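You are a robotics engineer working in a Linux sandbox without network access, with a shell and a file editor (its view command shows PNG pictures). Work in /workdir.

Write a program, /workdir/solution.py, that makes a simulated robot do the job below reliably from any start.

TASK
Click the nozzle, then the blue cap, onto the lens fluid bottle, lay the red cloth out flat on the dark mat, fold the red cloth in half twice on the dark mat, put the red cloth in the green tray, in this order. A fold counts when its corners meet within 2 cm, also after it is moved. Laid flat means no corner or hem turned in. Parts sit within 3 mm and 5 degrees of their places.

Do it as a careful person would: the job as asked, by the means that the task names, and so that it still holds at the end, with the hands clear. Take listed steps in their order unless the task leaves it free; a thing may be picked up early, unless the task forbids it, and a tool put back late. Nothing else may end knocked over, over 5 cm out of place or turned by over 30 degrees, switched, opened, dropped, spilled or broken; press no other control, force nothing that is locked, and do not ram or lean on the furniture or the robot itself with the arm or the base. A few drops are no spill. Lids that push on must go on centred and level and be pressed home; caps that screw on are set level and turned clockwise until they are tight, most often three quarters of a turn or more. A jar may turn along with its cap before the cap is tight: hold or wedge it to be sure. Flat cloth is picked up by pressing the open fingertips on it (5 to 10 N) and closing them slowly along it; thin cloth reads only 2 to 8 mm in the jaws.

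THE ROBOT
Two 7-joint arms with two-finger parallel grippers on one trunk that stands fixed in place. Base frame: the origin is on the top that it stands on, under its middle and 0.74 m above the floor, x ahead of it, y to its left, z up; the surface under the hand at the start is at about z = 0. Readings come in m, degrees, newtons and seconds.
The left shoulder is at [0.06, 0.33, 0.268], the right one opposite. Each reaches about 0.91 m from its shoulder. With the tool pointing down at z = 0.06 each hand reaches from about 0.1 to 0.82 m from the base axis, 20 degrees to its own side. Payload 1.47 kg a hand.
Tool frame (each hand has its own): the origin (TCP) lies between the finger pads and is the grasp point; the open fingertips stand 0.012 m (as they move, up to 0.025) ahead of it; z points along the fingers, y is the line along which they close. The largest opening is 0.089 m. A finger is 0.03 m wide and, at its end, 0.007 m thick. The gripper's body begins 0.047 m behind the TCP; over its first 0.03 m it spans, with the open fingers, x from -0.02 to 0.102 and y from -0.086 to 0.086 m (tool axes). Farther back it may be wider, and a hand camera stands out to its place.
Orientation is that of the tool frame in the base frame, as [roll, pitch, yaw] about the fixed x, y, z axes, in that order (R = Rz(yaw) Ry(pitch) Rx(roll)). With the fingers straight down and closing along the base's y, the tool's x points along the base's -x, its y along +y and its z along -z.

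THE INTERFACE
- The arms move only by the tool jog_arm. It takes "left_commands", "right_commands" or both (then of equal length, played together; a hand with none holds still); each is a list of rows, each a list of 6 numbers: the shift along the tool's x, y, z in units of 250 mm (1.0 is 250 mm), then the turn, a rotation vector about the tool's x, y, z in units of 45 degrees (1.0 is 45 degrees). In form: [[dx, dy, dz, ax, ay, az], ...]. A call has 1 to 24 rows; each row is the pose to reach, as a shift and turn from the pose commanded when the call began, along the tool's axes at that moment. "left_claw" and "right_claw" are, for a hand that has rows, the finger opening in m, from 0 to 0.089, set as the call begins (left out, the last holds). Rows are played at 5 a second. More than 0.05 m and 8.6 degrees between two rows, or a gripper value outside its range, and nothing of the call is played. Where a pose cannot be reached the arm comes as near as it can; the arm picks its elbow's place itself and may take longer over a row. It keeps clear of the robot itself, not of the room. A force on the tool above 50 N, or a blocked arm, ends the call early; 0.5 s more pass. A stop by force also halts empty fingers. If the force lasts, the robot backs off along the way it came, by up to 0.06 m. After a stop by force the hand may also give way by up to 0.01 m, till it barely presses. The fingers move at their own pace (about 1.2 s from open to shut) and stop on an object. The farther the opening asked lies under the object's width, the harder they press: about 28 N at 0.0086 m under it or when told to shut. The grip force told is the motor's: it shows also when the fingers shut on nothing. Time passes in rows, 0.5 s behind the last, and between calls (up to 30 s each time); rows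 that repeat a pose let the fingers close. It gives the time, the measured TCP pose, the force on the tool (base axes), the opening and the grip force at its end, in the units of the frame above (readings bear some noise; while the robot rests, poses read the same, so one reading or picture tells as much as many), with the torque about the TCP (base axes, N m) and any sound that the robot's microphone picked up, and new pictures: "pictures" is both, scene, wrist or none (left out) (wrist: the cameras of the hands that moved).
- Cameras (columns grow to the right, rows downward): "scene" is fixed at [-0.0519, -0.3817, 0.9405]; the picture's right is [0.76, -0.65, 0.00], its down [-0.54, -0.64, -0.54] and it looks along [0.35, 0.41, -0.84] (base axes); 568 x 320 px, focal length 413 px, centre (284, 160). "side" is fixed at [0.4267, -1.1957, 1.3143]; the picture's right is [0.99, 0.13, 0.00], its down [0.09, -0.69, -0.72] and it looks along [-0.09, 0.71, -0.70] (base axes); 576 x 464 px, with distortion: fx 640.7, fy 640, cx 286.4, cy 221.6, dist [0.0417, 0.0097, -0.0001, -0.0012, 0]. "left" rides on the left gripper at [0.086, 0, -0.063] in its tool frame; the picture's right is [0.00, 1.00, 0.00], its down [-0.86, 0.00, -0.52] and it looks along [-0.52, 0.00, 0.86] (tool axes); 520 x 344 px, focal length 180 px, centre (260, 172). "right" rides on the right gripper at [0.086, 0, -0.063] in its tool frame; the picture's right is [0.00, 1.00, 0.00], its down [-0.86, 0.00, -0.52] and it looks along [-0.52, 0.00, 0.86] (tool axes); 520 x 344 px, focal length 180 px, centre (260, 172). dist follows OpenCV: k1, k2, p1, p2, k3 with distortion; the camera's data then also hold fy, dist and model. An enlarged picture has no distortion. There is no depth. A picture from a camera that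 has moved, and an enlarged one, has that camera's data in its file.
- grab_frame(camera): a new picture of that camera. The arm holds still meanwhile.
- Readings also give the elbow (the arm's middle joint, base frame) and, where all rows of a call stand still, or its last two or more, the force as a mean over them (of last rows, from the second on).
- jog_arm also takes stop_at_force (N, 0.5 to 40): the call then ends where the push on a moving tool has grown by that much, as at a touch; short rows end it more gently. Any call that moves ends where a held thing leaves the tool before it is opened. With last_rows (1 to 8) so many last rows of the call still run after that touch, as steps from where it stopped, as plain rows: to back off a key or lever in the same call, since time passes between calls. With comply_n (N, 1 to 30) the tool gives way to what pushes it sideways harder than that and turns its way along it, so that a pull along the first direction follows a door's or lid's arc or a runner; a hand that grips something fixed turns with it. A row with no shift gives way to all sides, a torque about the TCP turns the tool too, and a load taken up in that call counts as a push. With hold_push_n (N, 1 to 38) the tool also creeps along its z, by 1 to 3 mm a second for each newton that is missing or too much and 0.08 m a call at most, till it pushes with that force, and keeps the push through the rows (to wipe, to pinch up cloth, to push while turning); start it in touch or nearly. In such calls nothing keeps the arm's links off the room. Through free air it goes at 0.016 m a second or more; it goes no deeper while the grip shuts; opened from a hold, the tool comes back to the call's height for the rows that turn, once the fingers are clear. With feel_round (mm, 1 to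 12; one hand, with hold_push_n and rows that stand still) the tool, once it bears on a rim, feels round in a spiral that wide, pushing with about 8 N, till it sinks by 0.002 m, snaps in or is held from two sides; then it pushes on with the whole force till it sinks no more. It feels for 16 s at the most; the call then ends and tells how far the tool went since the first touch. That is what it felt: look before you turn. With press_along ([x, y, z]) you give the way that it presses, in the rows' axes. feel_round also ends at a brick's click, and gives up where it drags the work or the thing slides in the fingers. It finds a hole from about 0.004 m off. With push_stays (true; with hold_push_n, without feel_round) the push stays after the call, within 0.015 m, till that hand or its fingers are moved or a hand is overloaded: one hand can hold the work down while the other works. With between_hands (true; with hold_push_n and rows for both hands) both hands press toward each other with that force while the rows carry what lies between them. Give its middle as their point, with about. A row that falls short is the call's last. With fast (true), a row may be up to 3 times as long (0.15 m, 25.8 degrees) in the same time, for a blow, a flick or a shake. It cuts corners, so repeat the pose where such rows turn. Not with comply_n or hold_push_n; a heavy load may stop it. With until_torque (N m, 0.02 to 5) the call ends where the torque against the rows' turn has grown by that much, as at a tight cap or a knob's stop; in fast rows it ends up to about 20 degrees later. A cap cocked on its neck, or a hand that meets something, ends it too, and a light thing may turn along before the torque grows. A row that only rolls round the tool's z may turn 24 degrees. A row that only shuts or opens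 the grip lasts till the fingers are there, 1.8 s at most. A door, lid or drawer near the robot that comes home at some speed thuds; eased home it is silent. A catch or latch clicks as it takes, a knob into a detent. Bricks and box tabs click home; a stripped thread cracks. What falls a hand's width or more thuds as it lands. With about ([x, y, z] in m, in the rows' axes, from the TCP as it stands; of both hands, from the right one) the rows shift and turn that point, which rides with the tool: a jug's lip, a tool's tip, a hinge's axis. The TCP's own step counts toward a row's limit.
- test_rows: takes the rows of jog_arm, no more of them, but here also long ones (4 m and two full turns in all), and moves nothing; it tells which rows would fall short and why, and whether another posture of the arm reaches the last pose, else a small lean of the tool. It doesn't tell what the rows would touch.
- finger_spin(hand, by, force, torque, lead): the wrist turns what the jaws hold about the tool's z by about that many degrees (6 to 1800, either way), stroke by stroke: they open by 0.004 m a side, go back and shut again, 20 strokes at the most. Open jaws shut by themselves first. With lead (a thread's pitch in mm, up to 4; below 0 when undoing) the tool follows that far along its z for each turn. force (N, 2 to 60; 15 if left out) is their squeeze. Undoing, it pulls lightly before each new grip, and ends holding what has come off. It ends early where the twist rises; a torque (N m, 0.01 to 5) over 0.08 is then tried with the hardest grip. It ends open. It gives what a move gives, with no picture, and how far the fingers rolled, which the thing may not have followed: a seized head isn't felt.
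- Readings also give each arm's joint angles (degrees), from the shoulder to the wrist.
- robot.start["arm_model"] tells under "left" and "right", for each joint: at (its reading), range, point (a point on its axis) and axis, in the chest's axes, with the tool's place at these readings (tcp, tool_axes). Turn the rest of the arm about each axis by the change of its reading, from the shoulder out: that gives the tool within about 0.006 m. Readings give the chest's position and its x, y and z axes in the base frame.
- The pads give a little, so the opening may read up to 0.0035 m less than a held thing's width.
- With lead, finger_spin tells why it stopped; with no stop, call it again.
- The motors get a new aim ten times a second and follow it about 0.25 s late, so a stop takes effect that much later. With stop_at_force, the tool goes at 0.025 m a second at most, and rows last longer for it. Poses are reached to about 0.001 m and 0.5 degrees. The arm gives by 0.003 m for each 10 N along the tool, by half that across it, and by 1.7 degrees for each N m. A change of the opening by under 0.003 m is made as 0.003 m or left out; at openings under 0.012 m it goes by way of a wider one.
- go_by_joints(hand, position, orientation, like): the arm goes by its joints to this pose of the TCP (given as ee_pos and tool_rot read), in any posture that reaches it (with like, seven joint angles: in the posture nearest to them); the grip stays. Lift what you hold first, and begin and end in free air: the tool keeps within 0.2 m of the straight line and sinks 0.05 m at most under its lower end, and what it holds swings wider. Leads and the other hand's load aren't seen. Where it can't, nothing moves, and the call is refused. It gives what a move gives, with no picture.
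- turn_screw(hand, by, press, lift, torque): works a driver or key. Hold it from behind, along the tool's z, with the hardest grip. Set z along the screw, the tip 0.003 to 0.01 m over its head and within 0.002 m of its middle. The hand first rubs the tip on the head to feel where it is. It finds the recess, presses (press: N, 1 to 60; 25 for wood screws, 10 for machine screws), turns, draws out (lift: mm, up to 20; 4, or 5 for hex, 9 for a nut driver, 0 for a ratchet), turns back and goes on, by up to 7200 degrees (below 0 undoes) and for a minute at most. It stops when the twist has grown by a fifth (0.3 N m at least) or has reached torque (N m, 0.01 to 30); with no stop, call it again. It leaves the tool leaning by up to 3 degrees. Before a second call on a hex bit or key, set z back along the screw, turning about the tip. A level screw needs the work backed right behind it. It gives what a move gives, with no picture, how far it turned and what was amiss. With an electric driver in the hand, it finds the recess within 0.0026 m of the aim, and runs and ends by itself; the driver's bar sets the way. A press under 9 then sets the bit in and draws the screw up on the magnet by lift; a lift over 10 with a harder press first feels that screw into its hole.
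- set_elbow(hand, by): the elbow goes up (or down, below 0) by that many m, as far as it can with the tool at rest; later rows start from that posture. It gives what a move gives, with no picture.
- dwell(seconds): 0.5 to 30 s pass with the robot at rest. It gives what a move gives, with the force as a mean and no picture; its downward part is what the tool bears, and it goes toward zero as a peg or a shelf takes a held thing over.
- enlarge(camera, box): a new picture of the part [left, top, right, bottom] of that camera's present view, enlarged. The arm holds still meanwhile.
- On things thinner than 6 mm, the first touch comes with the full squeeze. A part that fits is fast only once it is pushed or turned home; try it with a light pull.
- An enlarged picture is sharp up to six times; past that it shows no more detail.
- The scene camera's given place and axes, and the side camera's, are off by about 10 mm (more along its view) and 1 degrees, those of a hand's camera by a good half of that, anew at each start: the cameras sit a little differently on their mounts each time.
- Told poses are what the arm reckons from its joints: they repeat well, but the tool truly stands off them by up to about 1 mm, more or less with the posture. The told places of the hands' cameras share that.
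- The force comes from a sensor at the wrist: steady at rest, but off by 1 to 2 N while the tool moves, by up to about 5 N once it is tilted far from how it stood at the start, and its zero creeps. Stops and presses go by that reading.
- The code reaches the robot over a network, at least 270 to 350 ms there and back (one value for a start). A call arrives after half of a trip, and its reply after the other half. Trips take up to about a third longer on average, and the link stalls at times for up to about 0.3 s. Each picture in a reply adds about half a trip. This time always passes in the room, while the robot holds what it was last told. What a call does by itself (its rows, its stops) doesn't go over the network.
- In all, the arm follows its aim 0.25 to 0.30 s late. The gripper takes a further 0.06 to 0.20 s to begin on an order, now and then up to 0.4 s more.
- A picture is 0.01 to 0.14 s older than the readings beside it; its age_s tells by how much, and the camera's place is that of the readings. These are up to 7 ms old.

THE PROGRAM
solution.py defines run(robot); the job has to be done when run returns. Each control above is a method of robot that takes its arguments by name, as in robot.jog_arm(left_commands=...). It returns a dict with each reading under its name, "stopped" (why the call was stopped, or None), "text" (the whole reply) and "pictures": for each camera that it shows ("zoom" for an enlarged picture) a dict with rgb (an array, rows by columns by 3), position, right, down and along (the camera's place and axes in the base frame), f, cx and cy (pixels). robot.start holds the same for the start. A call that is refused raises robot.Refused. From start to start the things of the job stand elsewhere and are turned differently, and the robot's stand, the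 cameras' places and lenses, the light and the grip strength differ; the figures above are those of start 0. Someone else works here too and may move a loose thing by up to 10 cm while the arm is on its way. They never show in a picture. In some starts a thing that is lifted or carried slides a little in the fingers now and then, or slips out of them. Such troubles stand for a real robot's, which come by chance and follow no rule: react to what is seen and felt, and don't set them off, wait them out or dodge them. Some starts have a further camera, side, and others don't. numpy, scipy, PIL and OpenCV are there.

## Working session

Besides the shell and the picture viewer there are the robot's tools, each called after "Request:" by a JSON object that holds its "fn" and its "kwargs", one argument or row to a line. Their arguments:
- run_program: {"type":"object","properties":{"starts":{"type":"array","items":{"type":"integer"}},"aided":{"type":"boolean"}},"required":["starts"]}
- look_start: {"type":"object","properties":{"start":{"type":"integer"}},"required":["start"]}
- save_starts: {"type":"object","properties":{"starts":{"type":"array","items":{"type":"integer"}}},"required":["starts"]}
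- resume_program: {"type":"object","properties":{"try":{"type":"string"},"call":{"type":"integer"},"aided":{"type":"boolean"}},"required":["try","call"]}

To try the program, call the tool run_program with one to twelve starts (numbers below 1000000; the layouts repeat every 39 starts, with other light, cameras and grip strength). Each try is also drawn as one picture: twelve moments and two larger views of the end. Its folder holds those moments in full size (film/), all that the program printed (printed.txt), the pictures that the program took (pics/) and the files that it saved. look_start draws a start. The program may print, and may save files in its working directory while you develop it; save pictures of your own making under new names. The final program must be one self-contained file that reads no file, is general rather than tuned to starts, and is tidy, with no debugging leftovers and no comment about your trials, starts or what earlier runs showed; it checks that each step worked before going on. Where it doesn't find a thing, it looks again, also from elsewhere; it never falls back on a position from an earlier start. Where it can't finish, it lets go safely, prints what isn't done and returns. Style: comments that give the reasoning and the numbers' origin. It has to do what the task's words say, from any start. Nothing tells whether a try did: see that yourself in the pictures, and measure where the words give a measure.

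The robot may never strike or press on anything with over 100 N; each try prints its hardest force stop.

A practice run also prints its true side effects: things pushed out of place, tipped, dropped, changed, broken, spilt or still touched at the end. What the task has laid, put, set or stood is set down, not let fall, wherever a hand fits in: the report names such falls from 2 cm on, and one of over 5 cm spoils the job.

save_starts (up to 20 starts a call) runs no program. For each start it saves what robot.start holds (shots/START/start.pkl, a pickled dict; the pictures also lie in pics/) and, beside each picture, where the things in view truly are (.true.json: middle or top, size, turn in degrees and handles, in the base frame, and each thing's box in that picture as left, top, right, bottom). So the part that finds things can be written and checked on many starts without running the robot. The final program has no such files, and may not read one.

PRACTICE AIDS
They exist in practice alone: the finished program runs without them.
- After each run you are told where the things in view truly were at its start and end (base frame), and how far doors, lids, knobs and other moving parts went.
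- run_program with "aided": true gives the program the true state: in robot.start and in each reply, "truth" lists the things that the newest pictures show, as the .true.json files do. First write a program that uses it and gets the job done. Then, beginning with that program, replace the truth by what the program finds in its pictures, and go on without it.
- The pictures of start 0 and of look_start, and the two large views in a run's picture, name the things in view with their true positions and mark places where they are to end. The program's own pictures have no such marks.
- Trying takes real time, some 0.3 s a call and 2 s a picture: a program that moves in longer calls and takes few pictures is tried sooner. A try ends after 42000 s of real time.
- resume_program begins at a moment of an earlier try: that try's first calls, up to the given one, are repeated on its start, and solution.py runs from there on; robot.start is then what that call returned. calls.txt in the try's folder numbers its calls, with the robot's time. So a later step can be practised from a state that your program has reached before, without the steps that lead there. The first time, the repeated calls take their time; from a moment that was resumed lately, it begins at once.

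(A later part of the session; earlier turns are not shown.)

```bash
cd /workdir && cat dev/fold.py dev/r21.py
```

```text
class Folder(ClothWork):
    """Folds the flat cloth twice and takes it to the tray.

    Each fold pinches the middle line at both ends and lifts it: the halves then hang face to face,
    corner on corner, and are drawn down onto the mat together.
    """

    def fold_path(self, poses, ridge, end, thickness, tilt):
        """Two-hand poses that lift a pinched ridge, turn it to an azimuth and lay it down at `end`.

        Where the layers bend out of the jaws, the upper ones take the shorter way and so stick out
        behind. The fingers are therefore tipped back at the end, which lessens that bend.
        """
        way, turn, middle = heading(ridge - 90), wrap(ridge - bearing(poses)), midpoint(poses)
        hang = [carried(poses, middle + (end - way * 0.235 - middle) * t, 0.20, turn * t) for t in np.linspace(0, 1, 4)]
        # The fingertips' distance before the ridge's last place, their height and their share of the tilt.
        lay = ((0.235, 0.165, 0), (0.225, 0.135, 0), (0.16, 0.115, 0), (0.065, thickness + 0.03, 1), (0.022, thickness + 0.003, 1))
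        lay = [{hand: tipped(pose, -way * tilt * share, height) for hand, pose in carried(poses, end - way * before, 0, turn).items()}
               for before, height, share in lay]
        # Going on a little with the jaws ajar, the rear finger brushes the ridge down.
        return hang, lay, {hand: pose.but(xy=pose.xy + way * 0.033, z=pose.z + 0.004) for hand, pose in lay[-1].items()}

    def lay_fold(self, poses, ridge, end, thickness, tilt):
        bench, way = self.bench, heading(ridge - 90)
        hang, lay, brush = self.fold_path(poses, ridge, end, thickness, tilt)
        self.carry(hang + lay[:1], speed=0.1, turn=25, rest=3)
        offsets(self, "hung", way)  #DEV
        self.carry(lay[1:], speed=0.12, turn=30, rest=1)
        offsets(self, "laid", way)  #DEV
        bench.stay(HANDS, 2, claw=0.022)
        bench.move(by_hand([brush, carried(brush, midpoint(brush), 0.09)]), speed=0.08)
        bench.move(above(carried(hang[-1], midpoint(brush) - way * 0.04, CLEAR)))
        offsets(self, "released", way)  #DEV
        self.room.things["cloth"] = end - way * SIDE / 4
        return way

    def strip_places(self):
        """Ridge azimuths and places for the first fold that keep the strip on the mat and free, best first."""
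        mat, places = self.room.mat, []
        # The strip is left aslant, so that for the second fold the hands stand side by side.
        for ridge in (105, 115, 125, 133):
            for middle in mat.middle + np.mgrid[-0.04:0.09:0.02, -0.09:0.08:0.02].reshape(2, -1).T:
                strip = Rectangle(middle, ridge, (SIDE, SIDE / 2))
                rim = np.linspace(strip.corners(), np.roll(strip.corners(), 1, axis=0), 6)
                if mat.outside(rim).max() < -0.015 and self.room.tray.outside(rim).min() > 0.025 \
                        and strip.outside(self.room.things["bottle"]) > 0.06:
                    places.append((dist(middle, (0.41, 0.14)) + abs(ridge - 125) / 300, ridge, middle))
        return [(ridge, middle + heading(ridge - 90) * SIDE / 4) for _, ridge, middle in sorted(places, key=lambda p: p[0])]

    def plan_strip(self, shape, tilt):
        """Grips, ridge azimuth and place for the first fold, or None."""
        grips = []
        for side in range(4):
            start, end = shape.lane(side, 0.5)
            across = unit(end - start)
            first, last = shape.span(start, end)
            ends = [start + across * run for run in (last - 0.015, first + 0.015)]
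            for flips in ((0, 180), (180, 180), (0, 0), (180, 0)):
                poses = {hand: astride(hand, xy, azimuth(across) + flip) for hand, xy, flip in zip(HANDS, ends, flips)}
                if abs(wrap(azimuth(across) - 115)) < 70 and self.grip_room(poses) > 0.002:
                    grips.append(poses)
        for ridge, end in self.strip_places():
            for poses in sorted(grips, key=lambda poses: abs(wrap(bearing(poses) - ridge))):
                hang, lay, brush = self.fold_path(poses, ridge, end, 0.006, tilt)
                if all(self.path_room([step]) > 0.001 for step in (brush, lay[0], lay[2], hang[0])):
                    return poses, ridge, end
        return None

    def fold_once(self, shape):
        """Fold the flat cloth to a strip; returns the direction of its closed edge, or None."""
        for tilt in (35, 20, 0):
            plan = self.plan_strip(shape, tilt)
            if plan is not None:
                break
        else:
            return None
        poses, ridge, end = plan
        LOG("FOLD1", ridge, end, round(bearing(poses)), "tilt", tilt); sort_corners(self, shape, poses)  #DEV
        mark(self, [p.xy for p in poses.values()], "fold1")  #DEV
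        self.hover(poses)
        self.set_on(poses, RIDGE)
        self.raise_ridge(poses, 7, 3)
        self.shut(HANDS)
        if not self.ridges(0.0008, 0.0008):
            return None
        self.carry([carried(poses, midpoint(poses), 0.10)], speed=0.1, rest=1)
        offsets(self, "tent", heading(bearing(poses) - 90))  #DEV
        return self.lay_fold(carried(poses, midpoint(poses), 0.10, wider=0.003), ridge, end, 0.006, tilt)

    def raise_ridge(self, poses, push, steps):
        """Hands that stand on the cloth press and close on it. One that gets nothing tries again, more firmly."""
        bench = self.bench
        for more in (0, 5, 10):
            if more:
                bench.shift(poses, up=0.015)
                self.set_on(poses, RIDGE + 0.002)
            bench.stay(poses, 3, hold_push_n=push + more)
            self.draw_in(poses, push + more, steps)
            bench.stay(poses, claw=0.0)
            LOG("RAISE", more, [(h, bench.opening(h)) for h in poses])  #DEV
            poses = {hand: pose for hand, pose in poses.items() if hand not in self.holding(poses)}
            if not poses:
                break

    def ridges(self, left, right):
        """Whether the left and the right jaws read at least so much, and neither is wedged; if not, they let go."""
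        if all(low <= self.bench.opening(hand) < 0.006 for hand, low in zip(HANDS, (left, right))):
            return True
        self.unpinch(HANDS, over=0.006, opening=0.045)
        return False

    def plan_packet(self, poses, tilt):
        """Ridge azimuth and place for the second fold, so that the packet faces a free way to the tray."""
        mat, tray, options = self.room.mat, self.room.tray, []
        for ridge in range(-10, 50, 5):
            way = heading(ridge - 90)
            for middle in mat.middle + np.mgrid[-0.10:0.14:0.03, -0.15:0.12:0.03].reshape(2, -1).T:
                packet = Rectangle(middle, ridge, (SIDE / 2, SIDE / 2))
                end, course = middle + way * SIDE / 4, azimuth(tray.middle - middle)
                route = np.linspace(middle - way * 0.12, tray.middle, 12)
                if mat.outside(packet.corners()).max() > -0.015 or tray.outside(end) < 0.09 or mat.outside(route[0]) > 0:
                    continue
                near = np.linalg.norm(route - self.room.things["bottle"], axis=1).min()
                cost = abs(wrap(course - azimuth(way))) + 0.5 * abs(wrap(course - tray.yaw, 90)) \
                    + 40 * dist(middle, tray.middle) + 2000 * max(0, 0.14 - near) + 1.3 * max(0, 25 - ridge)
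                options.append((cost, ridge, end))
        for cost, ridge, end in sorted(options, key=lambda option: option[0]):
            hang, lay, brush = self.fold_path(poses, ridge, end, 0.012, tilt)
            if all(self.path_room([step]) > 0.002 for step in [brush] + lay[::-1] + hang):
                LOG("PACKET cost %.0f" % cost, ridge, end, "turn %.0f" % wrap(azimuth(tray.middle - end) - ridge + 90), "tilt", tilt)  #DEV
                return ridge, end, 0.012, tilt
        return None

    def strip_line(self, shape, closed, share=0.5):
        """The middles of the strip's open and closed edge."""
        start, end = shape.lane(self.closed_side(shape, closed), share)
        return [start + unit(end - start) * run for run in shape.span(start, end)]

    def strip_grips(self, shape, closed, overlap):
        """(room, grips) across the strip's middle: the left hand at its closed edge, the right at its open one."""
        hem, edge = self.strip_line(shape, closed)
        across, options = unit(edge - hem), []
        for lean, flip in np.ndindex(6, 2):
            # The hands stand only 0.14 m apart, so the left one leans away.
            poses = {"left": astride("left", edge - across * 0.015, azimuth(across), -across * (2 + 4 * lean)),
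                     "right": astride("right", hem + across * (overlap - 0.015), azimuth(across) + 180 * flip)}
            room = self.grip_room(poses)
            options.append((min(room, 0.008) - lean / 1000 + flip / 2000, room, poses))
        return max(options, key=lambda option: option[0])[1:]

    def bare_hem(self, shape, closed):
        """Gather the upper layer lightly near the open edge, which draws its hem back from the lower one."""
        bench = self.bench
        hem, edge = self.strip_line(shape, closed)
        across = unit(edge - hem)
        push, stop = V.pick("gather", ((1.2, 0.013), (1.2, 0.013), (2.5, 0.013), (1.2, 0.004)))
        pose = max((astride("right", hem + across * 0.044, azimuth(across) + turn) for turn in (90, -90)),
                   key=lambda pose: min(self.grip_room({"right": pose}), 0.01) - strain({"right": pose}))
        self.hover({"right": pose})
        self.set_on({"right": pose}, RIDGE)
        for opening in np.linspace(RIDGE, 0.013, 4)[1:]:
            bench.move({"right": pose.but(xy=pose.xy + across * (RIDGE - opening) / 2, z=bench.aim["right"].z)},
                       rest=1, hold_push_n=push, claw=opening)
        if stop < 0.01:
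            bench.stay(["right"], 2, hold_push_n=push, claw=0.0)
        offsets(self, "gathered", -left_of(across)); peek(self, "gathered")  #DEV
        if stop < 0.01:
            bench.shift(["right"], up=0.004, rest=1); bench.stay(["right"], 2, claw=0.016)
        self.withdraw(["right"])

    def fold_again(self, shape, closed):
        """Fold the strip to a packet; returns the direction of the new closed edge, or None."""
        order = list(ORDER); sort_corners(self, shape, self.strip_grips(shape, closed, 0.007)[1])  #DEV
        self.bare_hem(shape, closed)
        shape = self.view(tag="bared")
        room, poses = self.strip_grips(shape, closed, V.pick("overlap", (0.004, 0.007)))
        plan = next(filter(None, (self.plan_packet(poses, tilt) for tilt in (40, 25, 15, 0))), None)
        LOG("FOLD2", "room %.3f" % room, "lean", [p.lean.round() for p in poses.values()], "ridge %.0f" % bearing(poses)); ORDER[:] = order; sort_corners(self, shape, poses)  #DEV
        if room < -0.003 or plan is None:
            return None
        mark(self, [p.xy for p in poses.values()], "fold2")  #DEV
        self.hover(poses)
        self.set_on(poses, RIDGE)
        peek(self, "set")  #DEV
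        self.raise_ridge(poses, 7, 3)
        offsets(self, "drawn", heading(bearing(poses) - 90)); peek(self, "drawn")  #DEV
        self.shut(HANDS)
        if not self.ridges(0.0008, 0.0008):
            return None
        self.carry([carried(poses, midpoint(poses), 0.085)], speed=0.08, rest=1)
        offsets(self, "tent", heading(bearing(poses) - 90)); peek(self, "tent")  #DEV
        return self.lay_fold(poses, *plan)

    @staticmethod
    def closed_side(shape, front):
        return max(range(4), key=lambda side: unit(np.diff(shape.lane(side, 0.5), axis=0)[0]) @ front)

    def tray_path(self, grip, front, length, tilt):
        """Poses that draw a packet, held at its front and so long behind the grip, low over the tray's rim."""
        tray, way = self.room.tray, unit(self.room.tray.middle - grip.xy)
        turn, path = wrap(azimuth(way) - azimuth(front)), []
        for xy in np.linspace(grip.xy, tray.middle + way * (length / 2 - 0.018), 16)[1:]:
            # Lower than 0.08 m the packet snags on the rim and takes the light tray along.
            run, coming = dist(xy, grip.xy), (xy - tray.middle) @ way < 0
            z = min(0.05 + run * 0.6, np.interp(tray.outside(xy), (-0.1, -0.04), (0.05, 0.10)) if coming else 0.05)
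            pose = Pose(xy, z, grip.yaw + turn * (1 - np.exp(-run / 0.1)))
            path.append(self.room.off_wall("right", tipped(pose, -way * tilt * min(run / 0.15, 1), z - FINGERTIP)))
        return path[:-1] + [path[-1].but(z=path[-1].z - 0.005)], way

    def to_tray(self, shape, front, depth=0.02):
        """Take the packet by the middle of its closed edge and draw it into the tray; returns that way, or None."""
        bench, hand = self.bench, "right"
        back, edge = shape.lane(self.closed_side(shape, front), 0.5)
        front = unit(edge - back)
        first, last = shape.span(back, edge)
        opening, options = 0.03, []
        for turn, tilt in itertools.product((90, -90), (35, 20, 0)):
            # One finger stands off the cloth and scoops the edge up against the other, which stays where it is.
            pose = astride(hand, back + front * (last - depth + opening / 2), azimuth(front) + turn, -front * 10)
            shut = pose.but(xy=pose.xy - front * (opening - 0.0055) / 2)
            path, way = self.tray_path(shut, front, (shut.xy - back) @ front - first, tilt)
            room = min(self.room.margin({hand: step}) for step in [pose] + path)
            options.append((min(room, 0.003) + room / 100 + tilt / 20000, room, pose, shut, path, way, tilt))
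        _, room, pose, shut, path, way, tilt = max(options, key=lambda option: option[0])
        mark(self, [pose.xy], "carry"); LOG("CARRY room %.3f" % room, "tilt", tilt, "lean", path[-1].lean)  #DEV
        if room < -0.005:
            return None
        offsets(self, "c0", front)  #DEV
        self.hover({hand: pose})
        self.set_on({hand: pose}, opening, 0.018)
        bench.stay([hand], 2, hold_push_n=4)
        for share in (0.5, 1.0):
            bench.move({hand: pose.toward(shut, share).but(z=bench.aim[hand].z)},
                       rest=1, hold_push_n=4, claw=opening - share * (opening - 0.0055))
        if not self.shut([hand]):
            self.unpinch([hand])
            return None
        offsets(self, "c1", front)  #DEV
        self.carry([{hand: step} for step in path], speed=0.06, rest=1)
        offsets(self, "c2", way)  #DEV
        bench.stay([hand], 2, claw=0.022)
        clear = path[-1].but(xy=path[-1].xy + way * 0.02, z=path[-1].z + 0.002)
        bench.move({hand: [self.room.off_wall(hand, step) for step in (clear, clear.but(z=CLEAR, lean=(0, 0)))]}, speed=0.1)
        offsets(self, "c3", way)  #DEV
        self.room.things["cloth"] = path[-1].xy - way * 0.06
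        return way
def lanes(fo,sh,front):
    s=fo.closed_side(sh,front); f=lambda side,sh_:round(1000*np.ptp(sh.span(*sh.lane(side%4,sh_))))
    LOG('LANES along',[f(s,x) for x in (.04,.25,.5,.75,.96)],'across(from open)',[f(s+1,x) for x in (.94,.75,.5,.25,.08)],'area %.3f'%(sh.area/SIDE**2))
def trial(b,fo,closed,share,kind,order1):
    sh=fo.view(tag='trial')
    if np.sort(sh.sides)[1]>0.175 or np.sort(sh.sides)[2]<0.24: return None
    hem,edge=fo.strip_line(sh,closed,share); across=unit(edge-hem); R=['right']
    inset={'edge':-0.009,'deep':0.037}.get(kind,0.013)
    pose=max((astride('right',hem+across*inset,azimuth(across)+t) for t in (180,0)),key=lambda p:min(fo.grip_room({'right':p}),0.005)); own={'right':pose}
    if fo.grip_room(own)<0: return 'x'
    ORDER[:]=order1; sort_corners(fo,sh,{'right':pose,'left':pose.but(xy=pose.xy+across*0.11)})
    fo.hover(own); fo.set_on(own,RIDGE); b.stay(R,3,hold_push_n=8)
    stop={'off24':.024,'off16':.016,'soft':.026,'step':.022,'hard':.022}.get(kind,.0055)
    fo.draw_in(own,8,2 if stop>.01 else 3,RIDGE,stop)
    if kind in('off24','off16','step','hard'):
        b.stay(R,6,hold_push_n=1); b.shift(R,up=0.0015,rest=1)
    if kind=='soft':
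        b.stay(R,6,hold_push_n=1.5); b.stay(R,2,hold_push_n=1.5,claw=0.0)
    elif kind in('step','hard'):
        b.stay(R,3,claw=.012 if kind=='step' else .009); F=6 if kind=='step' else 20
        b.stay(R,5,hold_push_n=F); b.stay(R,2,hold_push_n=F,claw=0.0)
    else: b.stay(R,claw=0.0)
    b.move({'right':pose.but(z=0.045)},speed=0.06,rest=1); w=b.opening('right')
    LOG('TRIAL',kind,share,w,b.reading['right_grasp_force']); peek(fo,'%s%d'%(kind,1e4*w))
    fo.unpinch(R,over=0.006,opening=0.045); return '%s:%d'%(kind,1e4*w)
KINDS=['off24','off16','soft','step','hard','edge','deep']
def cycle(b,fl,fo,out,mode):
    n0=COUNT[0]; sh=fl.lay_flat(); LOG('STAGE flat',COUNT[0]-n0); out.append('flat%d'%(COUNT[0]-n0))
    closed=fo.fold_once(sh)
    if closed is None: LOG('STAGE fold1 none'); out.append('none1'); return
    order1=list(ORDER)
    if mode=='trials':
        kinds=list(V.rng.permutation(KINDS))*2
        for share,kind in zip((.5,.7,.3,.85,.15)*2,kinds):
            if b.reading['time']>UNTIL: break
            r=trial(b,fo,closed,share,kind,order1)
            if r is None: break
            out.append(r)
        return True
    for k in range(2):
        ORDER[:]=order1
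        sh=fo.view(tag='strip'); LOG('STAGE fold1'); front=None; lanes(fo,sh,closed)
        if not (0.115<sh.sides.min() and np.sort(sh.sides)[1]<0.17 and np.sort(sh.sides)[2]>0.26): out.append('badstrip'); return
        front=fo.fold_again(sh,closed)
        if front is not None: break
        LOG('STAGE fold2 none'); out.append('none2')
    if front is None: return True
    out.append('%s/%s'%(V.now['gather'],V.now['overlap']))
    def look(tag,code):
        sh=fo.view(tag=tag); LOG('STAGE',tag,'spread %.0f'%(1000*spread_of(sh.C))); out.append(code+'%.0f'%(1000*spread_of(sh.C))); lanes(fo,sh,front); return sh
    for depth in (.02,.026,.032):
        sh=look('packet','P')
        if spread_of(sh.C)>0.035: return True
        way=fo.to_tray(sh,front,depth)
        if way is not None: break
        out.append('nocarry')
    else: return True
    front=way; sh=look('tray','T'); return True
def run(robot):
    out=[]
    try:
        b=setup(robot,ASSEMBLE); fl=Flattener(b); fo=Folder(b); LOG('PLACE',fl.place)
        mode='trials' if variant(robot) in TRIAL_STARTS else 'bare'
        while True:
            try:
                if cycle(b,fl,fo,out,mode): break
            except Setback as e: LOG('SETBACK',e); out.append('setback')
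            out.append('|')
    except (Failed,robot.Refused) as e: LOG('EXC',repr(e)[:300]); out.append('EXC')
    except Exception: LOG('EXC',traceback.format_exc()); out.append('BUG')
    pickle.dump(DATA,open('data.pkl','wb')); print(*out)
_improve=Flattener.improve
def improve(s,shape):
    if s.bench.reading['time']>FLAT_UNTIL: raise Failed('time')
    return _improve(s,shape)
Flattener.improve=improve
ROUNDS=60; ASSEMBLE=False; FLAT_UNTIL=520; UNTIL=620
TRIAL_STARTS=[4969, 4904, 4545, 5062, 4194]
```

```bash
cd /workdir && cat dev/flatten.py
```

```text
def grips_at(shape, tip, toward):
    """Places to pinch a tip, each with the azimuth of the ridge that the jaws will raise; the best first."""
    arms = sorted(tip.arms, key=lambda arm: -arm @ toward)
    if 72 < tip.angle < 108 and tip.chance > 0.3:
        # A square corner is taken just inside one hem, best with the ridge along the line that will be
        # pulled taut; a tab stays under the outer finger, which later draws the ridge out again.
        grips = [(tip.xy + along * 0.013 + across * 0.031, azimuth(-along)) for along, across in (arms, arms[::-1])]
        grips = [grip for grip in grips if shape.depth(grip[0]) > 0.007]
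        if grips:
            return grips
    # Otherwise go in toward the bulk of the cloth nearby: a crease made close to a corner stays as a dog-ear.
    cloth = shape.plan.place(np.argwhere(shape.mask)[::5, ::-1])
    inward = unit(cloth[np.linalg.norm(cloth - tip.xy, axis=1) < 0.06].mean(axis=0) - tip.xy)
    if tip.angle > 140:
        return [(tip.xy + inward * 0.031, azimuth(inward) + 90 + turn) for turn in (0, 30, -30)]
    return [(tip.xy + inward * 0.045, azimuth(-inward) + turn) for turn in (0, 35, -35)]


def pair_worth(shape, a, b):
    """How well two tips promise to open the cloth. Best are the two ends of one hem."""
    length, worth = dist(a.xy, b.xy), 0.0
    for tip, other in ((a, b), (b, a)):
        aside = np.degrees(np.arccos(np.clip(max(arm @ unit(other.xy - tip.xy) for arm in tip.arms), -1, 1)))
        worth += tip.chance * np.interp(aside, (12, 35), (2.0, 1.0))
    # Tips farther apart than a hem is long would fold the cloth to a triangle.
    return worth + np.interp(length, (0.15, 0.27, 0.305, 0.33), (0.0, 1.0, 1.0, -0.5 if shape.area < 0.4 * SIDE ** 2 else -2.5))


def hem_pairs(shape, corner):
    """(worth, corner, point) for points part of the way along a corner's two hems.

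    Hung from such a pair, the cloth lets the corner's other hem fall straight, which brings out the next corner.
    """
    for way, length in itertools.product((1, -1), (0.17, 0.2, 0.145)):
        along = shape.follow(corner, way)
        beyond = along[np.linalg.norm(shape.line[along] - corner.xy, axis=1) > length]
        if len(beyond):
            point = Tip(shape, beyond[0])
            point.angle, point.chance = 180, 0.0
            point.k = "h"  #DEV
            # Of a heap, hardly any other tip is what it seems.
            yield 2 * corner.chance + 8 * min(shape.straight_run(corner, way), 0.15) - 3 * abs(length - 0.17) \
                + (0.7 if shape.area < 0.4 * SIDE ** 2 else -0.4), corner, point


class Flattener(ClothWork):
    """Lays the cloth out flat on the mat."""

    def __init__(self, bench):
        super().__init__(bench)
        self.random = np.random.default_rng(0)
        self.last_held, self.missed, self.last_area, self.chanciness = [], [], 0.0, 0.0
        self.swept, self.pulls, self.slides, self.turned = [], 0, [], False
        # The flat cloth is to lie as far right as tray and bottle allow, for the right arm's reach.
        mat = self.room.mat
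        for y in np.arange(max(mat.middle[1] - 0.06, 0.10), mat.middle[1] + 0.08, 0.01):
            sheet = Rectangle((0.41, y), 0, (SIDE + 0.08, SIDE))
            hem = np.linspace(*sheet.corners()[2:], 9)
            if self.room.tray.outside(hem).min() > 0.04 and sheet.outside(self.room.things["bottle"]) > 0.07:
                break
        self.place = sheet.middle

    def lay_flat(self):
        """Spread the cloth by its best corners until it lies open, then sweep out what is left."""
        self.swept, self.pulls, self.slides, self.turned = [], 0, [], False
        for _ in range(ROUNDS):
            shape = self.view(tag="flat")
            try:
                if not self.improve(shape):
                    return shape
            except Setback as setback:
                print("Trying again:", setback)
        raise Failed("the cloth would not lie flat")

    def improve(self, shape):
        """Do the one thing that the cloth needs most. False if it lies flat already."""
        on_mat = self.room.mat.outside(shape.line).max() < 0 < self.room.tray.outside(shape.line).min() - 0.005
        # Turned over, the cloth has the strip that was held lying on its top, and is that much shorter.
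        area, side = (0.66, 0.18) if self.turned else (0.8, 0.22)
        lies_open = shape.area > area * SIDE ** 2 and shape.sides.min() > side and shape.missing.max() < 0.05
        if lies_open and not on_mat and self.slide(shape, self.place - shape.middle):
            return True
        if on_mat and lies_open:
            faults = self.faults(shape)
            LOG("FAULTS", [(round(1000 * f[0]), f[1], f[2]) for f in faults if f[0] > 0.008])  #DEV
            if self.sweep_worst(shape, faults):
                return True
            # Creases shorten a lane a little, but a turned hem costs 5 % of the area and a turned corner 10 mm.
            if max(faults)[0] < 0.015 and shape.missing.max() < 0.012:
                self.pulls += 1
                if self.pulls <= 3 and self.square_up(shape):
                    return True
                if shape.diagonals.min() > DIAGONAL - 0.01 and shape.area > 0.995 * SIDE ** 2:
                    return False
        # What sweeping leaves is folded under. A large flap falls open when the cloth hangs; a
        # small one has set, and has to come to the top.
        stuck = shape.area < self.last_area + 0.03 * SIDE ** 2
        turn_over = on_mat and lies_open and len(self.swept) > 0 and (stuck or shape.missing.max() < 0.025)
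        plans = self.plan_spread(shape, stuck, turn_over, self.last_held)
        self.swept, self.pulls, self.slides, self.turned = [], 0, [], turn_over
        self.last_held, self.last_area = [], 0.0 if turn_over else shape.area
        for poses, path, way in itertools.islice(plans, 3):
            if self.feasible(poses, path):
                self.spread(poses, path, way)
                return True
        self.fetch(shape)
        return True

    def slide(self, shape, by):
        """Drag the open cloth along the mat, pressing on its leading corner. False if that can't be done."""
        if len(self.slides) >= 2 or any(by @ before < 0 for before in self.slides):
            return False
        corner = max(shape.corners, key=lambda corner: corner @ by)
        xy, options = corner + unit(shape.middle - corner) * 0.045, []
        for hand, turn in itertools.product(HANDS, range(0, 360, 45)):
            poses = [by_fingertips(hand, place, arm_azimuth(hand, xy) + turn) for place in (xy, xy + by)]
            room = min(self.grip_room({hand: pose}) for pose in poses)
            room = min(room, self.room.margin({**self.bench.parking, **above({hand: poses[0]})}))
            options.append((min(room, 0.015) - strain({hand: poses[0]}), room, hand, *poses))
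        _, room, hand, first, last = max(options, key=lambda option: option[0])
        LOG("SLIDE room %.3f" % room, hand, xy, by)  #DEV
        if room < 0:
            return False
        self.slides.append(by)
        mark(self, [xy, xy + by], "slide")  #DEV
        self.hover({hand: first})
        self.set_on({hand: first}, 0.012)
        self.bench.stay([hand], 2, hold_push_n=4)
        self.bench.shift([hand], by, speed=0.05, rest=1, hold_push_n=4)
        self.withdraw([hand])
        self.room.things["cloth"] = shape.middle + by
        self.swept = [(xy + by, way, shortfall) for xy, way, shortfall in self.swept]
        return True

    def feasible(self, poses, path):
        """Bring the hands over their grips, and ask the robot whether it could go on from there."""
        try:
            self.hover(poses)
        except Setback:
            return False
        return self.bench.can_go({hand: [poses[hand]] + steps for hand, steps in by_hand(path).items()})

    def fetch(self, shape):
        """Lift the cloth by one tip, so that it unfolds by its weight, and draw it out on the mat."""
        options = []
        for tip in shape.tips:
            worth = tip.chance + 0.2 * self.random.random()
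            for xy, ridge in grips_at(shape, tip, tip.arms[0])[:2]:
                for hand in HANDS:
                    for yaw in (ridge, ridge + 180):
                        pose = astride(hand, xy, yaw)
                        # In the end the cloth trails behind the hand as it lay, with the same face up.
                        last = pose.yaw + wrap(azimuth(-self.DRAW[hand]) - azimuth(tip.inward))
                        twist = abs(last - arm_azimuth(hand, self.place))
                        if self.grip_room({hand: pose}) > 0:
                            cost = np.linalg.norm(pose.lean) / 30 + max(twist - 100, 0) / 200 + arm_radius(hand, xy)
                            options.append((worth - cost - 30 * strain({hand: pose}), hand, pose, last))
        if not options:
            raise Failed("the cloth shows no tip to take it by")
        _, hand, pose, last = max(options, key=lambda option: option[0])
        mark(self, [pose.xy], "fetch " + hand[0])  #DEV
        self.hover({hand: pose})
        if self.pinch({hand: pose}):
            self.draw_out(hand, last)
        else:
            self.withdraw([hand])

    DRAW = {"left": heading(80), "right": heading(-80)}     # each hand draws toward its own side

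    def draw_out(self, hand, yaw):
        """Carry the cloth, hanging from one hand, to the other side of the mat and draw it back across."""
        bench, way = self.bench, self.DRAW[hand]
        held = bench.aim[hand].but(lean=(0, 0))
        yaw = np.clip(yaw, *(arm_azimuth(hand, self.place) + np.array([-125, 125])))
        middle = self.room.mat.middle
        ends = [Pose(self.place + way * 0.15 + (-0.05, 0.03 + aside), 0.03, yaw) for aside in np.arange(0, 0.08, 0.01)]
        end = max(ends, key=lambda end: min(self.room.margin({hand: within_reach(hand, end.but(xy=end.xy + way * 0.02))}), 0.008)).xy
        start = end - way * 0.335
        start[1] = np.clip(start[1], middle[1] - 0.13, bench.parking["left"].xy[1] - 0.22)
        # Hanging by a corner the cloth is 0.41 m long; from 0.54 m it clears the bottle.
        high = [held.but(z=0.25), held.but(z=0.54), Pose((held.xy + start) / 2, 0.54, (held.yaw + yaw) / 2),
                Pose(start, 0.48, yaw)]
        self.carry([{hand: pose} for pose in high], rest=5)
        low = [Pose(start + way * 0.01, 0.40, yaw)] + [Pose(end + way * run, z, yaw) for run, z in ((-0.025, 0.07), (0.005, 0.045), (0, 0.03))]
        self.carry([{hand: pose} for pose in low], speed=0.15)
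        self.unpinch([hand], way)
        self.room.things["cloth"] = self.place

    def plan_spread(self, shape, stuck, turn_over, last_held):
        """Grips on pairs of tips that the two hands can take, with the way to carry them; the most promising first."""
        offers = [(pair_worth(shape, a, b), a, b) for a, b in itertools.combinations(shape.tips, 2)]
        offers += [pair for tip in shape.tips if tip.chance > 0.4 and not turn_over for pair in hem_pairs(shape, tip)]
        pairs = []
        for worth, a, b in offers:
            # The same two tips again would only bring the same result.
            again = sum(min(dist(xy, a.xy), dist(xy, b.xy)) < 0.07 for xy in last_held) == 2
            missed = sum(min(dist(xy, a.xy), dist(xy, b.xy)) < 0.05 for xy in self.missed)
            if dist(a.xy, b.xy) > 0.12 and worth > 0:
                pairs.append((worth + self.chanciness * self.random.random() - 2.0 * (again and stuck) - missed, a, b))
        self.chanciness = min(self.chanciness + 0.1, 0.5)
        for _, a, b in sorted(pairs, key=lambda pair: -pair[0])[:12]:
            ways = [*self.ways_to_hang(shape, a, b, turn_over), *self.ways_to_hang(shape, b, a, turn_over)]
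            if ways:
                LOG("PAIR", a.k, b.k, round(dist(a.xy, b.xy), 2), "worth %.2f" % _, "over", turn_over)  #DEV
                yield max(ways, key=lambda option: option[0])[1:]

    def stances(self, shape, hand, tip, toward):
        """(cost, pose) for the ways in which a hand can stand on a tip."""
        for rank, (xy, ridge) in enumerate(grips_at(shape, tip, toward)):
            for flip, lean in itertools.product((0, 180), (0, 12)):
                # Hands that stand close have to lean away from each other.
                pose = astride(hand, xy, ridge + flip, heading(ridge) * lean * np.sign(heading(ridge) @ toward))
                if self.grip_room({hand: pose}) > 0.002:
                    yield rank / 200 + flip / 90000 + np.linalg.norm(pose.lean) / 1500, pose

    def ways_to_hang(self, shape, left, right, turn_over):
        """Workable ways (score, grips, path, direction of the lay) for these tips in these hands."""
        line = unit(left.xy - right.xy)
        if abs(wrap(90 - azimuth(line))) > 115:
            return
        stances = itertools.product(self.stances(shape, "left", left, -line), self.stances(shape, "right", right, line))
        grips = ((a + b, dict(zip(HANDS, poses))) for (a, b), poses in
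                 sorted((tuple(zip(*pair)) for pair in stances), key=lambda pair: sum(pair[0])))
        for cost, poses in itertools.islice((grip for grip in grips if self.grip_room(grip[1]) > 0.002), 6):
            # Drawn on the way that it already trails, the cloth keeps the same face up.
            middle, turn = midpoint(poses), wrap(90 - bearing(poses))
            way = 1 if ((middle - shape.middle) @ heading(-turn) > -0.02) != turn_over else -1
            hang = np.array([0.225 if way > 0 else self.room.mat.middle[0] + 0.18, self.place[1]])
            # Off the mat the cloth goes up first, to pass over the bottle.
            shares = np.linspace(0, 1, 7) ** (1 if self.room.mat.outside(shape.middle) < 0 else 2.2)
            path = [carried(upright(poses), middle + (hang - middle) * t, z, turn * t)
                    for t, z in zip(shares, (0.14, 0.25, 0.36, 0.38, 0.38, 0.38, 0.38))]
            # Near the end of its range a wrist stops turning along, and the cloth twists instead.
            twist = 0.0
            for step, share in zip(path, shares):
                for hand, limits in (("left", (-150, 140)), ("right", (-105, 190))):
                    free, middle_yaw = step[hand].yaw, arm_azimuth(hand, step[hand].xy)
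                    yaw = free + (np.clip(free, *limits) - free) * min(1, 3 * share)
                    step[hand].yaw = np.clip(yaw, middle_yaw - 163, middle_yaw + 163)
                    twist = max(twist, abs(step[hand].yaw - free))
            steps = [poses] + [eased(step) for step in path]
            halfway = [{hand: a[hand].toward(b[hand], 0.5) for hand in HANDS} for a, b in zip(steps, steps[1:])]
            room = min(self.path_room(path), *(self.room.margin(step) + 0.005 for step in halfway))
            if room > 0.002:
                room = min(room, 0.01) + min(self.path_room(self.lay_path(path[-1], way, self.place[1])[-1:]), 0) / 2
                yield room - (abs(turn) + 10 * twist) / 30000 - cost, poses, path, way

    @staticmethod
    def lay_path(poses, way, y):
        """Steps that draw the hanging cloth down; the last is where the hands end after letting go.

        It hangs 0.25 m long, and drawing it 0.035 m farther than that pulls it straight. The hands
        land moving a little backward, so that the tab beyond the jaws is not tucked under.
        """
        back, height = V.now.get("land", (0.003, 0.045))
        return [carried(upright(poses), np.array([midpoint(poses)[0] + way * run, y]), z)
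                for run, z in ((0.01, 0.29), (0.225, 0.08), (0.285, height), (0.285 - back, 0.03), (0.305, 0.03))]

    def pull_taut(self):
        """Part the hands until the cloth between them pulls with 2 N, then ease off."""
        bench = self.bench
        poses = dict(bench.aim)
        middle, z = midpoint(poses), poses["left"].z
        # Grips on opposite corners are 0.35 m apart; a pull along that line would skew the weave.
        bench.move(carried(poses, middle, z, wider=0.34 - width(poses)), speed=0.025, stop_at_force=2)
        return carried(poses, middle, z, wider=width(bench.aim) - 0.005 - width(poses))

    def spread(self, poses, path, way):
        """Hang the cloth from two tips, pull them apart and draw it down flat across the mat."""
        bench = self.bench
        mark(self, [p.xy for p in poses.values()], "way %d" % way)  #DEV
        held = self.pinch(poses)
        self.missed = [] if len(held) == 2 else self.missed + [poses[hand].xy for hand in HANDS if hand not in held]
        if len(held) < 2:
            return self.unpinch(HANDS)
        self.carry(path)
        taut = self.pull_taut()
        held = self.holding(HANDS)
        LOG("TAUT %.3f" % width(taut), held)  #DEV
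        if len(held) < 2:
            for hand in HANDS:
                if hand not in held:
                    bench.park(hand)
            for hand in held:
                self.draw_out(hand, bench.aim[hand].yaw)
            return
        bench.move(taut, rest=5)
        V.pick("land", ((0.003, 0.045), (0.010, 0.052)))  #DEV
        lays = [self.lay_path(taut, way, self.place[1] + aside) for aside in np.arange(0, 0.09, 0.01)]
        lay = max(lays, key=lambda lay: min(self.path_room(lay[1:]), 0.008))
        # The arms cut corners, so they rest before they turn back.
        self.carry(lay[:3], speed=0.15, rest=1)
        self.carry(lay[3:4], speed=0.06)
        self.last_held = [pose.xy for pose in lay[-1].values()]
        self.unpinch(HANDS, (way, 0))
        self.room.things["cloth"] = midpoint(lay[-1]) - (way * 0.13, 0)

    def faults(self, shape):
        """(shortfall, side, share) for the lanes along both hems and the middle, toward each side."""
        return [(SIDE - np.ptp(shape.span(*shape.lane(side, share))), side, share)
                for side in range(4) for share in (0.02, 0.5, 0.98)]

    def sweep_worst(self, shape, faults):
        """Sweep along the lane that falls shortest, unless that has proved of no use. True if anything was done."""
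        options, swept = [], self.swept
        for shortfall, side, share in faults:
            start, end = shape.lane(side, share)
            # The fault lies at the end where the outline falls back, or else where the shading is uneven.
            cut = dist(start, end) - shape.span(start, end)[1]
            start, end = shape.lane(side, np.clip(share, 0.06, 0.94))
            way = unit(end - start)
            rough = shape.roughness(end - way * 0.08, end - way * 0.006)
            in_vain = [was for xy, along, was in swept if was < shortfall + 0.004
                       and dist(xy, end) < 0.06 and (along @ way > 0.7 or shortfall > 0.014)]
            if shortfall > 0.008 and not in_vain and sum(was < shortfall + 0.004 for _, _, was in swept[-2:]) < 2:
                options.append((shortfall + 2 * cut + rough / 50, shortfall, start, end))
        if not options or len(swept) >= 8:
            return False
        options.sort(key=lambda option: -option[0])
        for rank, (_, shortfall, start, end) in enumerate(options):
            way = unit(end - start)
            # The finger starts behind the free edge of anything that is folded back, and runs out past the hem.
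            if self.sweep(start + way * 0.045, end - way * (min(shortfall, 0.09) + 0.035), start + way * (SIDE + 0.012), shape.middle):
                swept.append((end, way, shortfall))
                return True
            # Where the hands have no room for the worst fault, the cloth is moved.
            if rank == 0 and shortfall > 0.012 and self.slide(shape, 0.04 * unit(self.place + (0, 0.03) - end)):
                return True
        return False

    def sweep(self, pin, start, end, middle):
        """Hold the cloth down with one hand and slide the other's fingertips over it. False if they can't."""
        bench, way, options = self.bench, unit(end - start), []
        inward = left_of(way) * np.sign(left_of(way) @ (middle - pin))
        for hand, (inset, back) in itertools.product(HANDS, ((0.0, 0), (0.0, 14), (0.03, 14))):
            # The hand that holds may lean back toward its shoulder, out of the other arm's way.
            held = heading(arm_azimuth(OTHER[hand], pin)) * back
            for lean, side, turn in np.ndindex(3, 2, 4):
                poses = {hand: by_fingertips(hand, start, azimuth(way) + 90 + 180 * side, way * 12 * lean),
                         OTHER[hand]: by_fingertips(OTHER[hand], pin + inward * inset, azimuth(way) + 90 * turn, held)}
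                last = within_reach(hand, poses[hand].but(xy=poses[hand].xy + end - start))
                room = min(self.grip_room(poses), self.grip_room({**poses, hand: last}))
                options.append((min(room, 0.015) - strain(poses) - inset / 3 - (room < 0), room, hand, poses, last))
        _, room, hand, poses, last = max(options, key=lambda option: option[0])
        LOG("SWEEP room %.3f" % room, hand, start, end)  #DEV
        if room < 0:
            return False
        mark(self, [start, end], "sweep")  #DEV
        self.hover(poses)
        self.set_on(poses, 0.012)
        bench.stay([OTHER[hand]], 3, hold_push_n=8)
        bench.stay([hand], 2, hold_push_n=3)
        bench.move({hand: last.but(z=bench.aim[hand].z)}, speed=0.04, rest=1, hold_push_n=3)
        self.withdraw(HANDS)
        return True

    def square_up(self, shape):
        """Pull the shorter diagonal out: a woven cloth keeps a skew, which would part the folded corners."""
        diagonals = shape.diagonals
        LOG("SKEW", diagonals)  #DEV
        if np.ptp(diagonals) < 0.007 and diagonals.min() > DIAGONAL - 0.008:
            return False
        ends = shape.corners[int(np.argmin(diagonals))::2]
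        for a, b in (ends, ends[::-1]):
            way = unit(b - a)
            if self.sweep(a + way * 0.04, b - way * 0.04, b + way * (np.ptp(diagonals) / 2 + 0.006 - 0.04), shape.middle):
                return True
        return False
```

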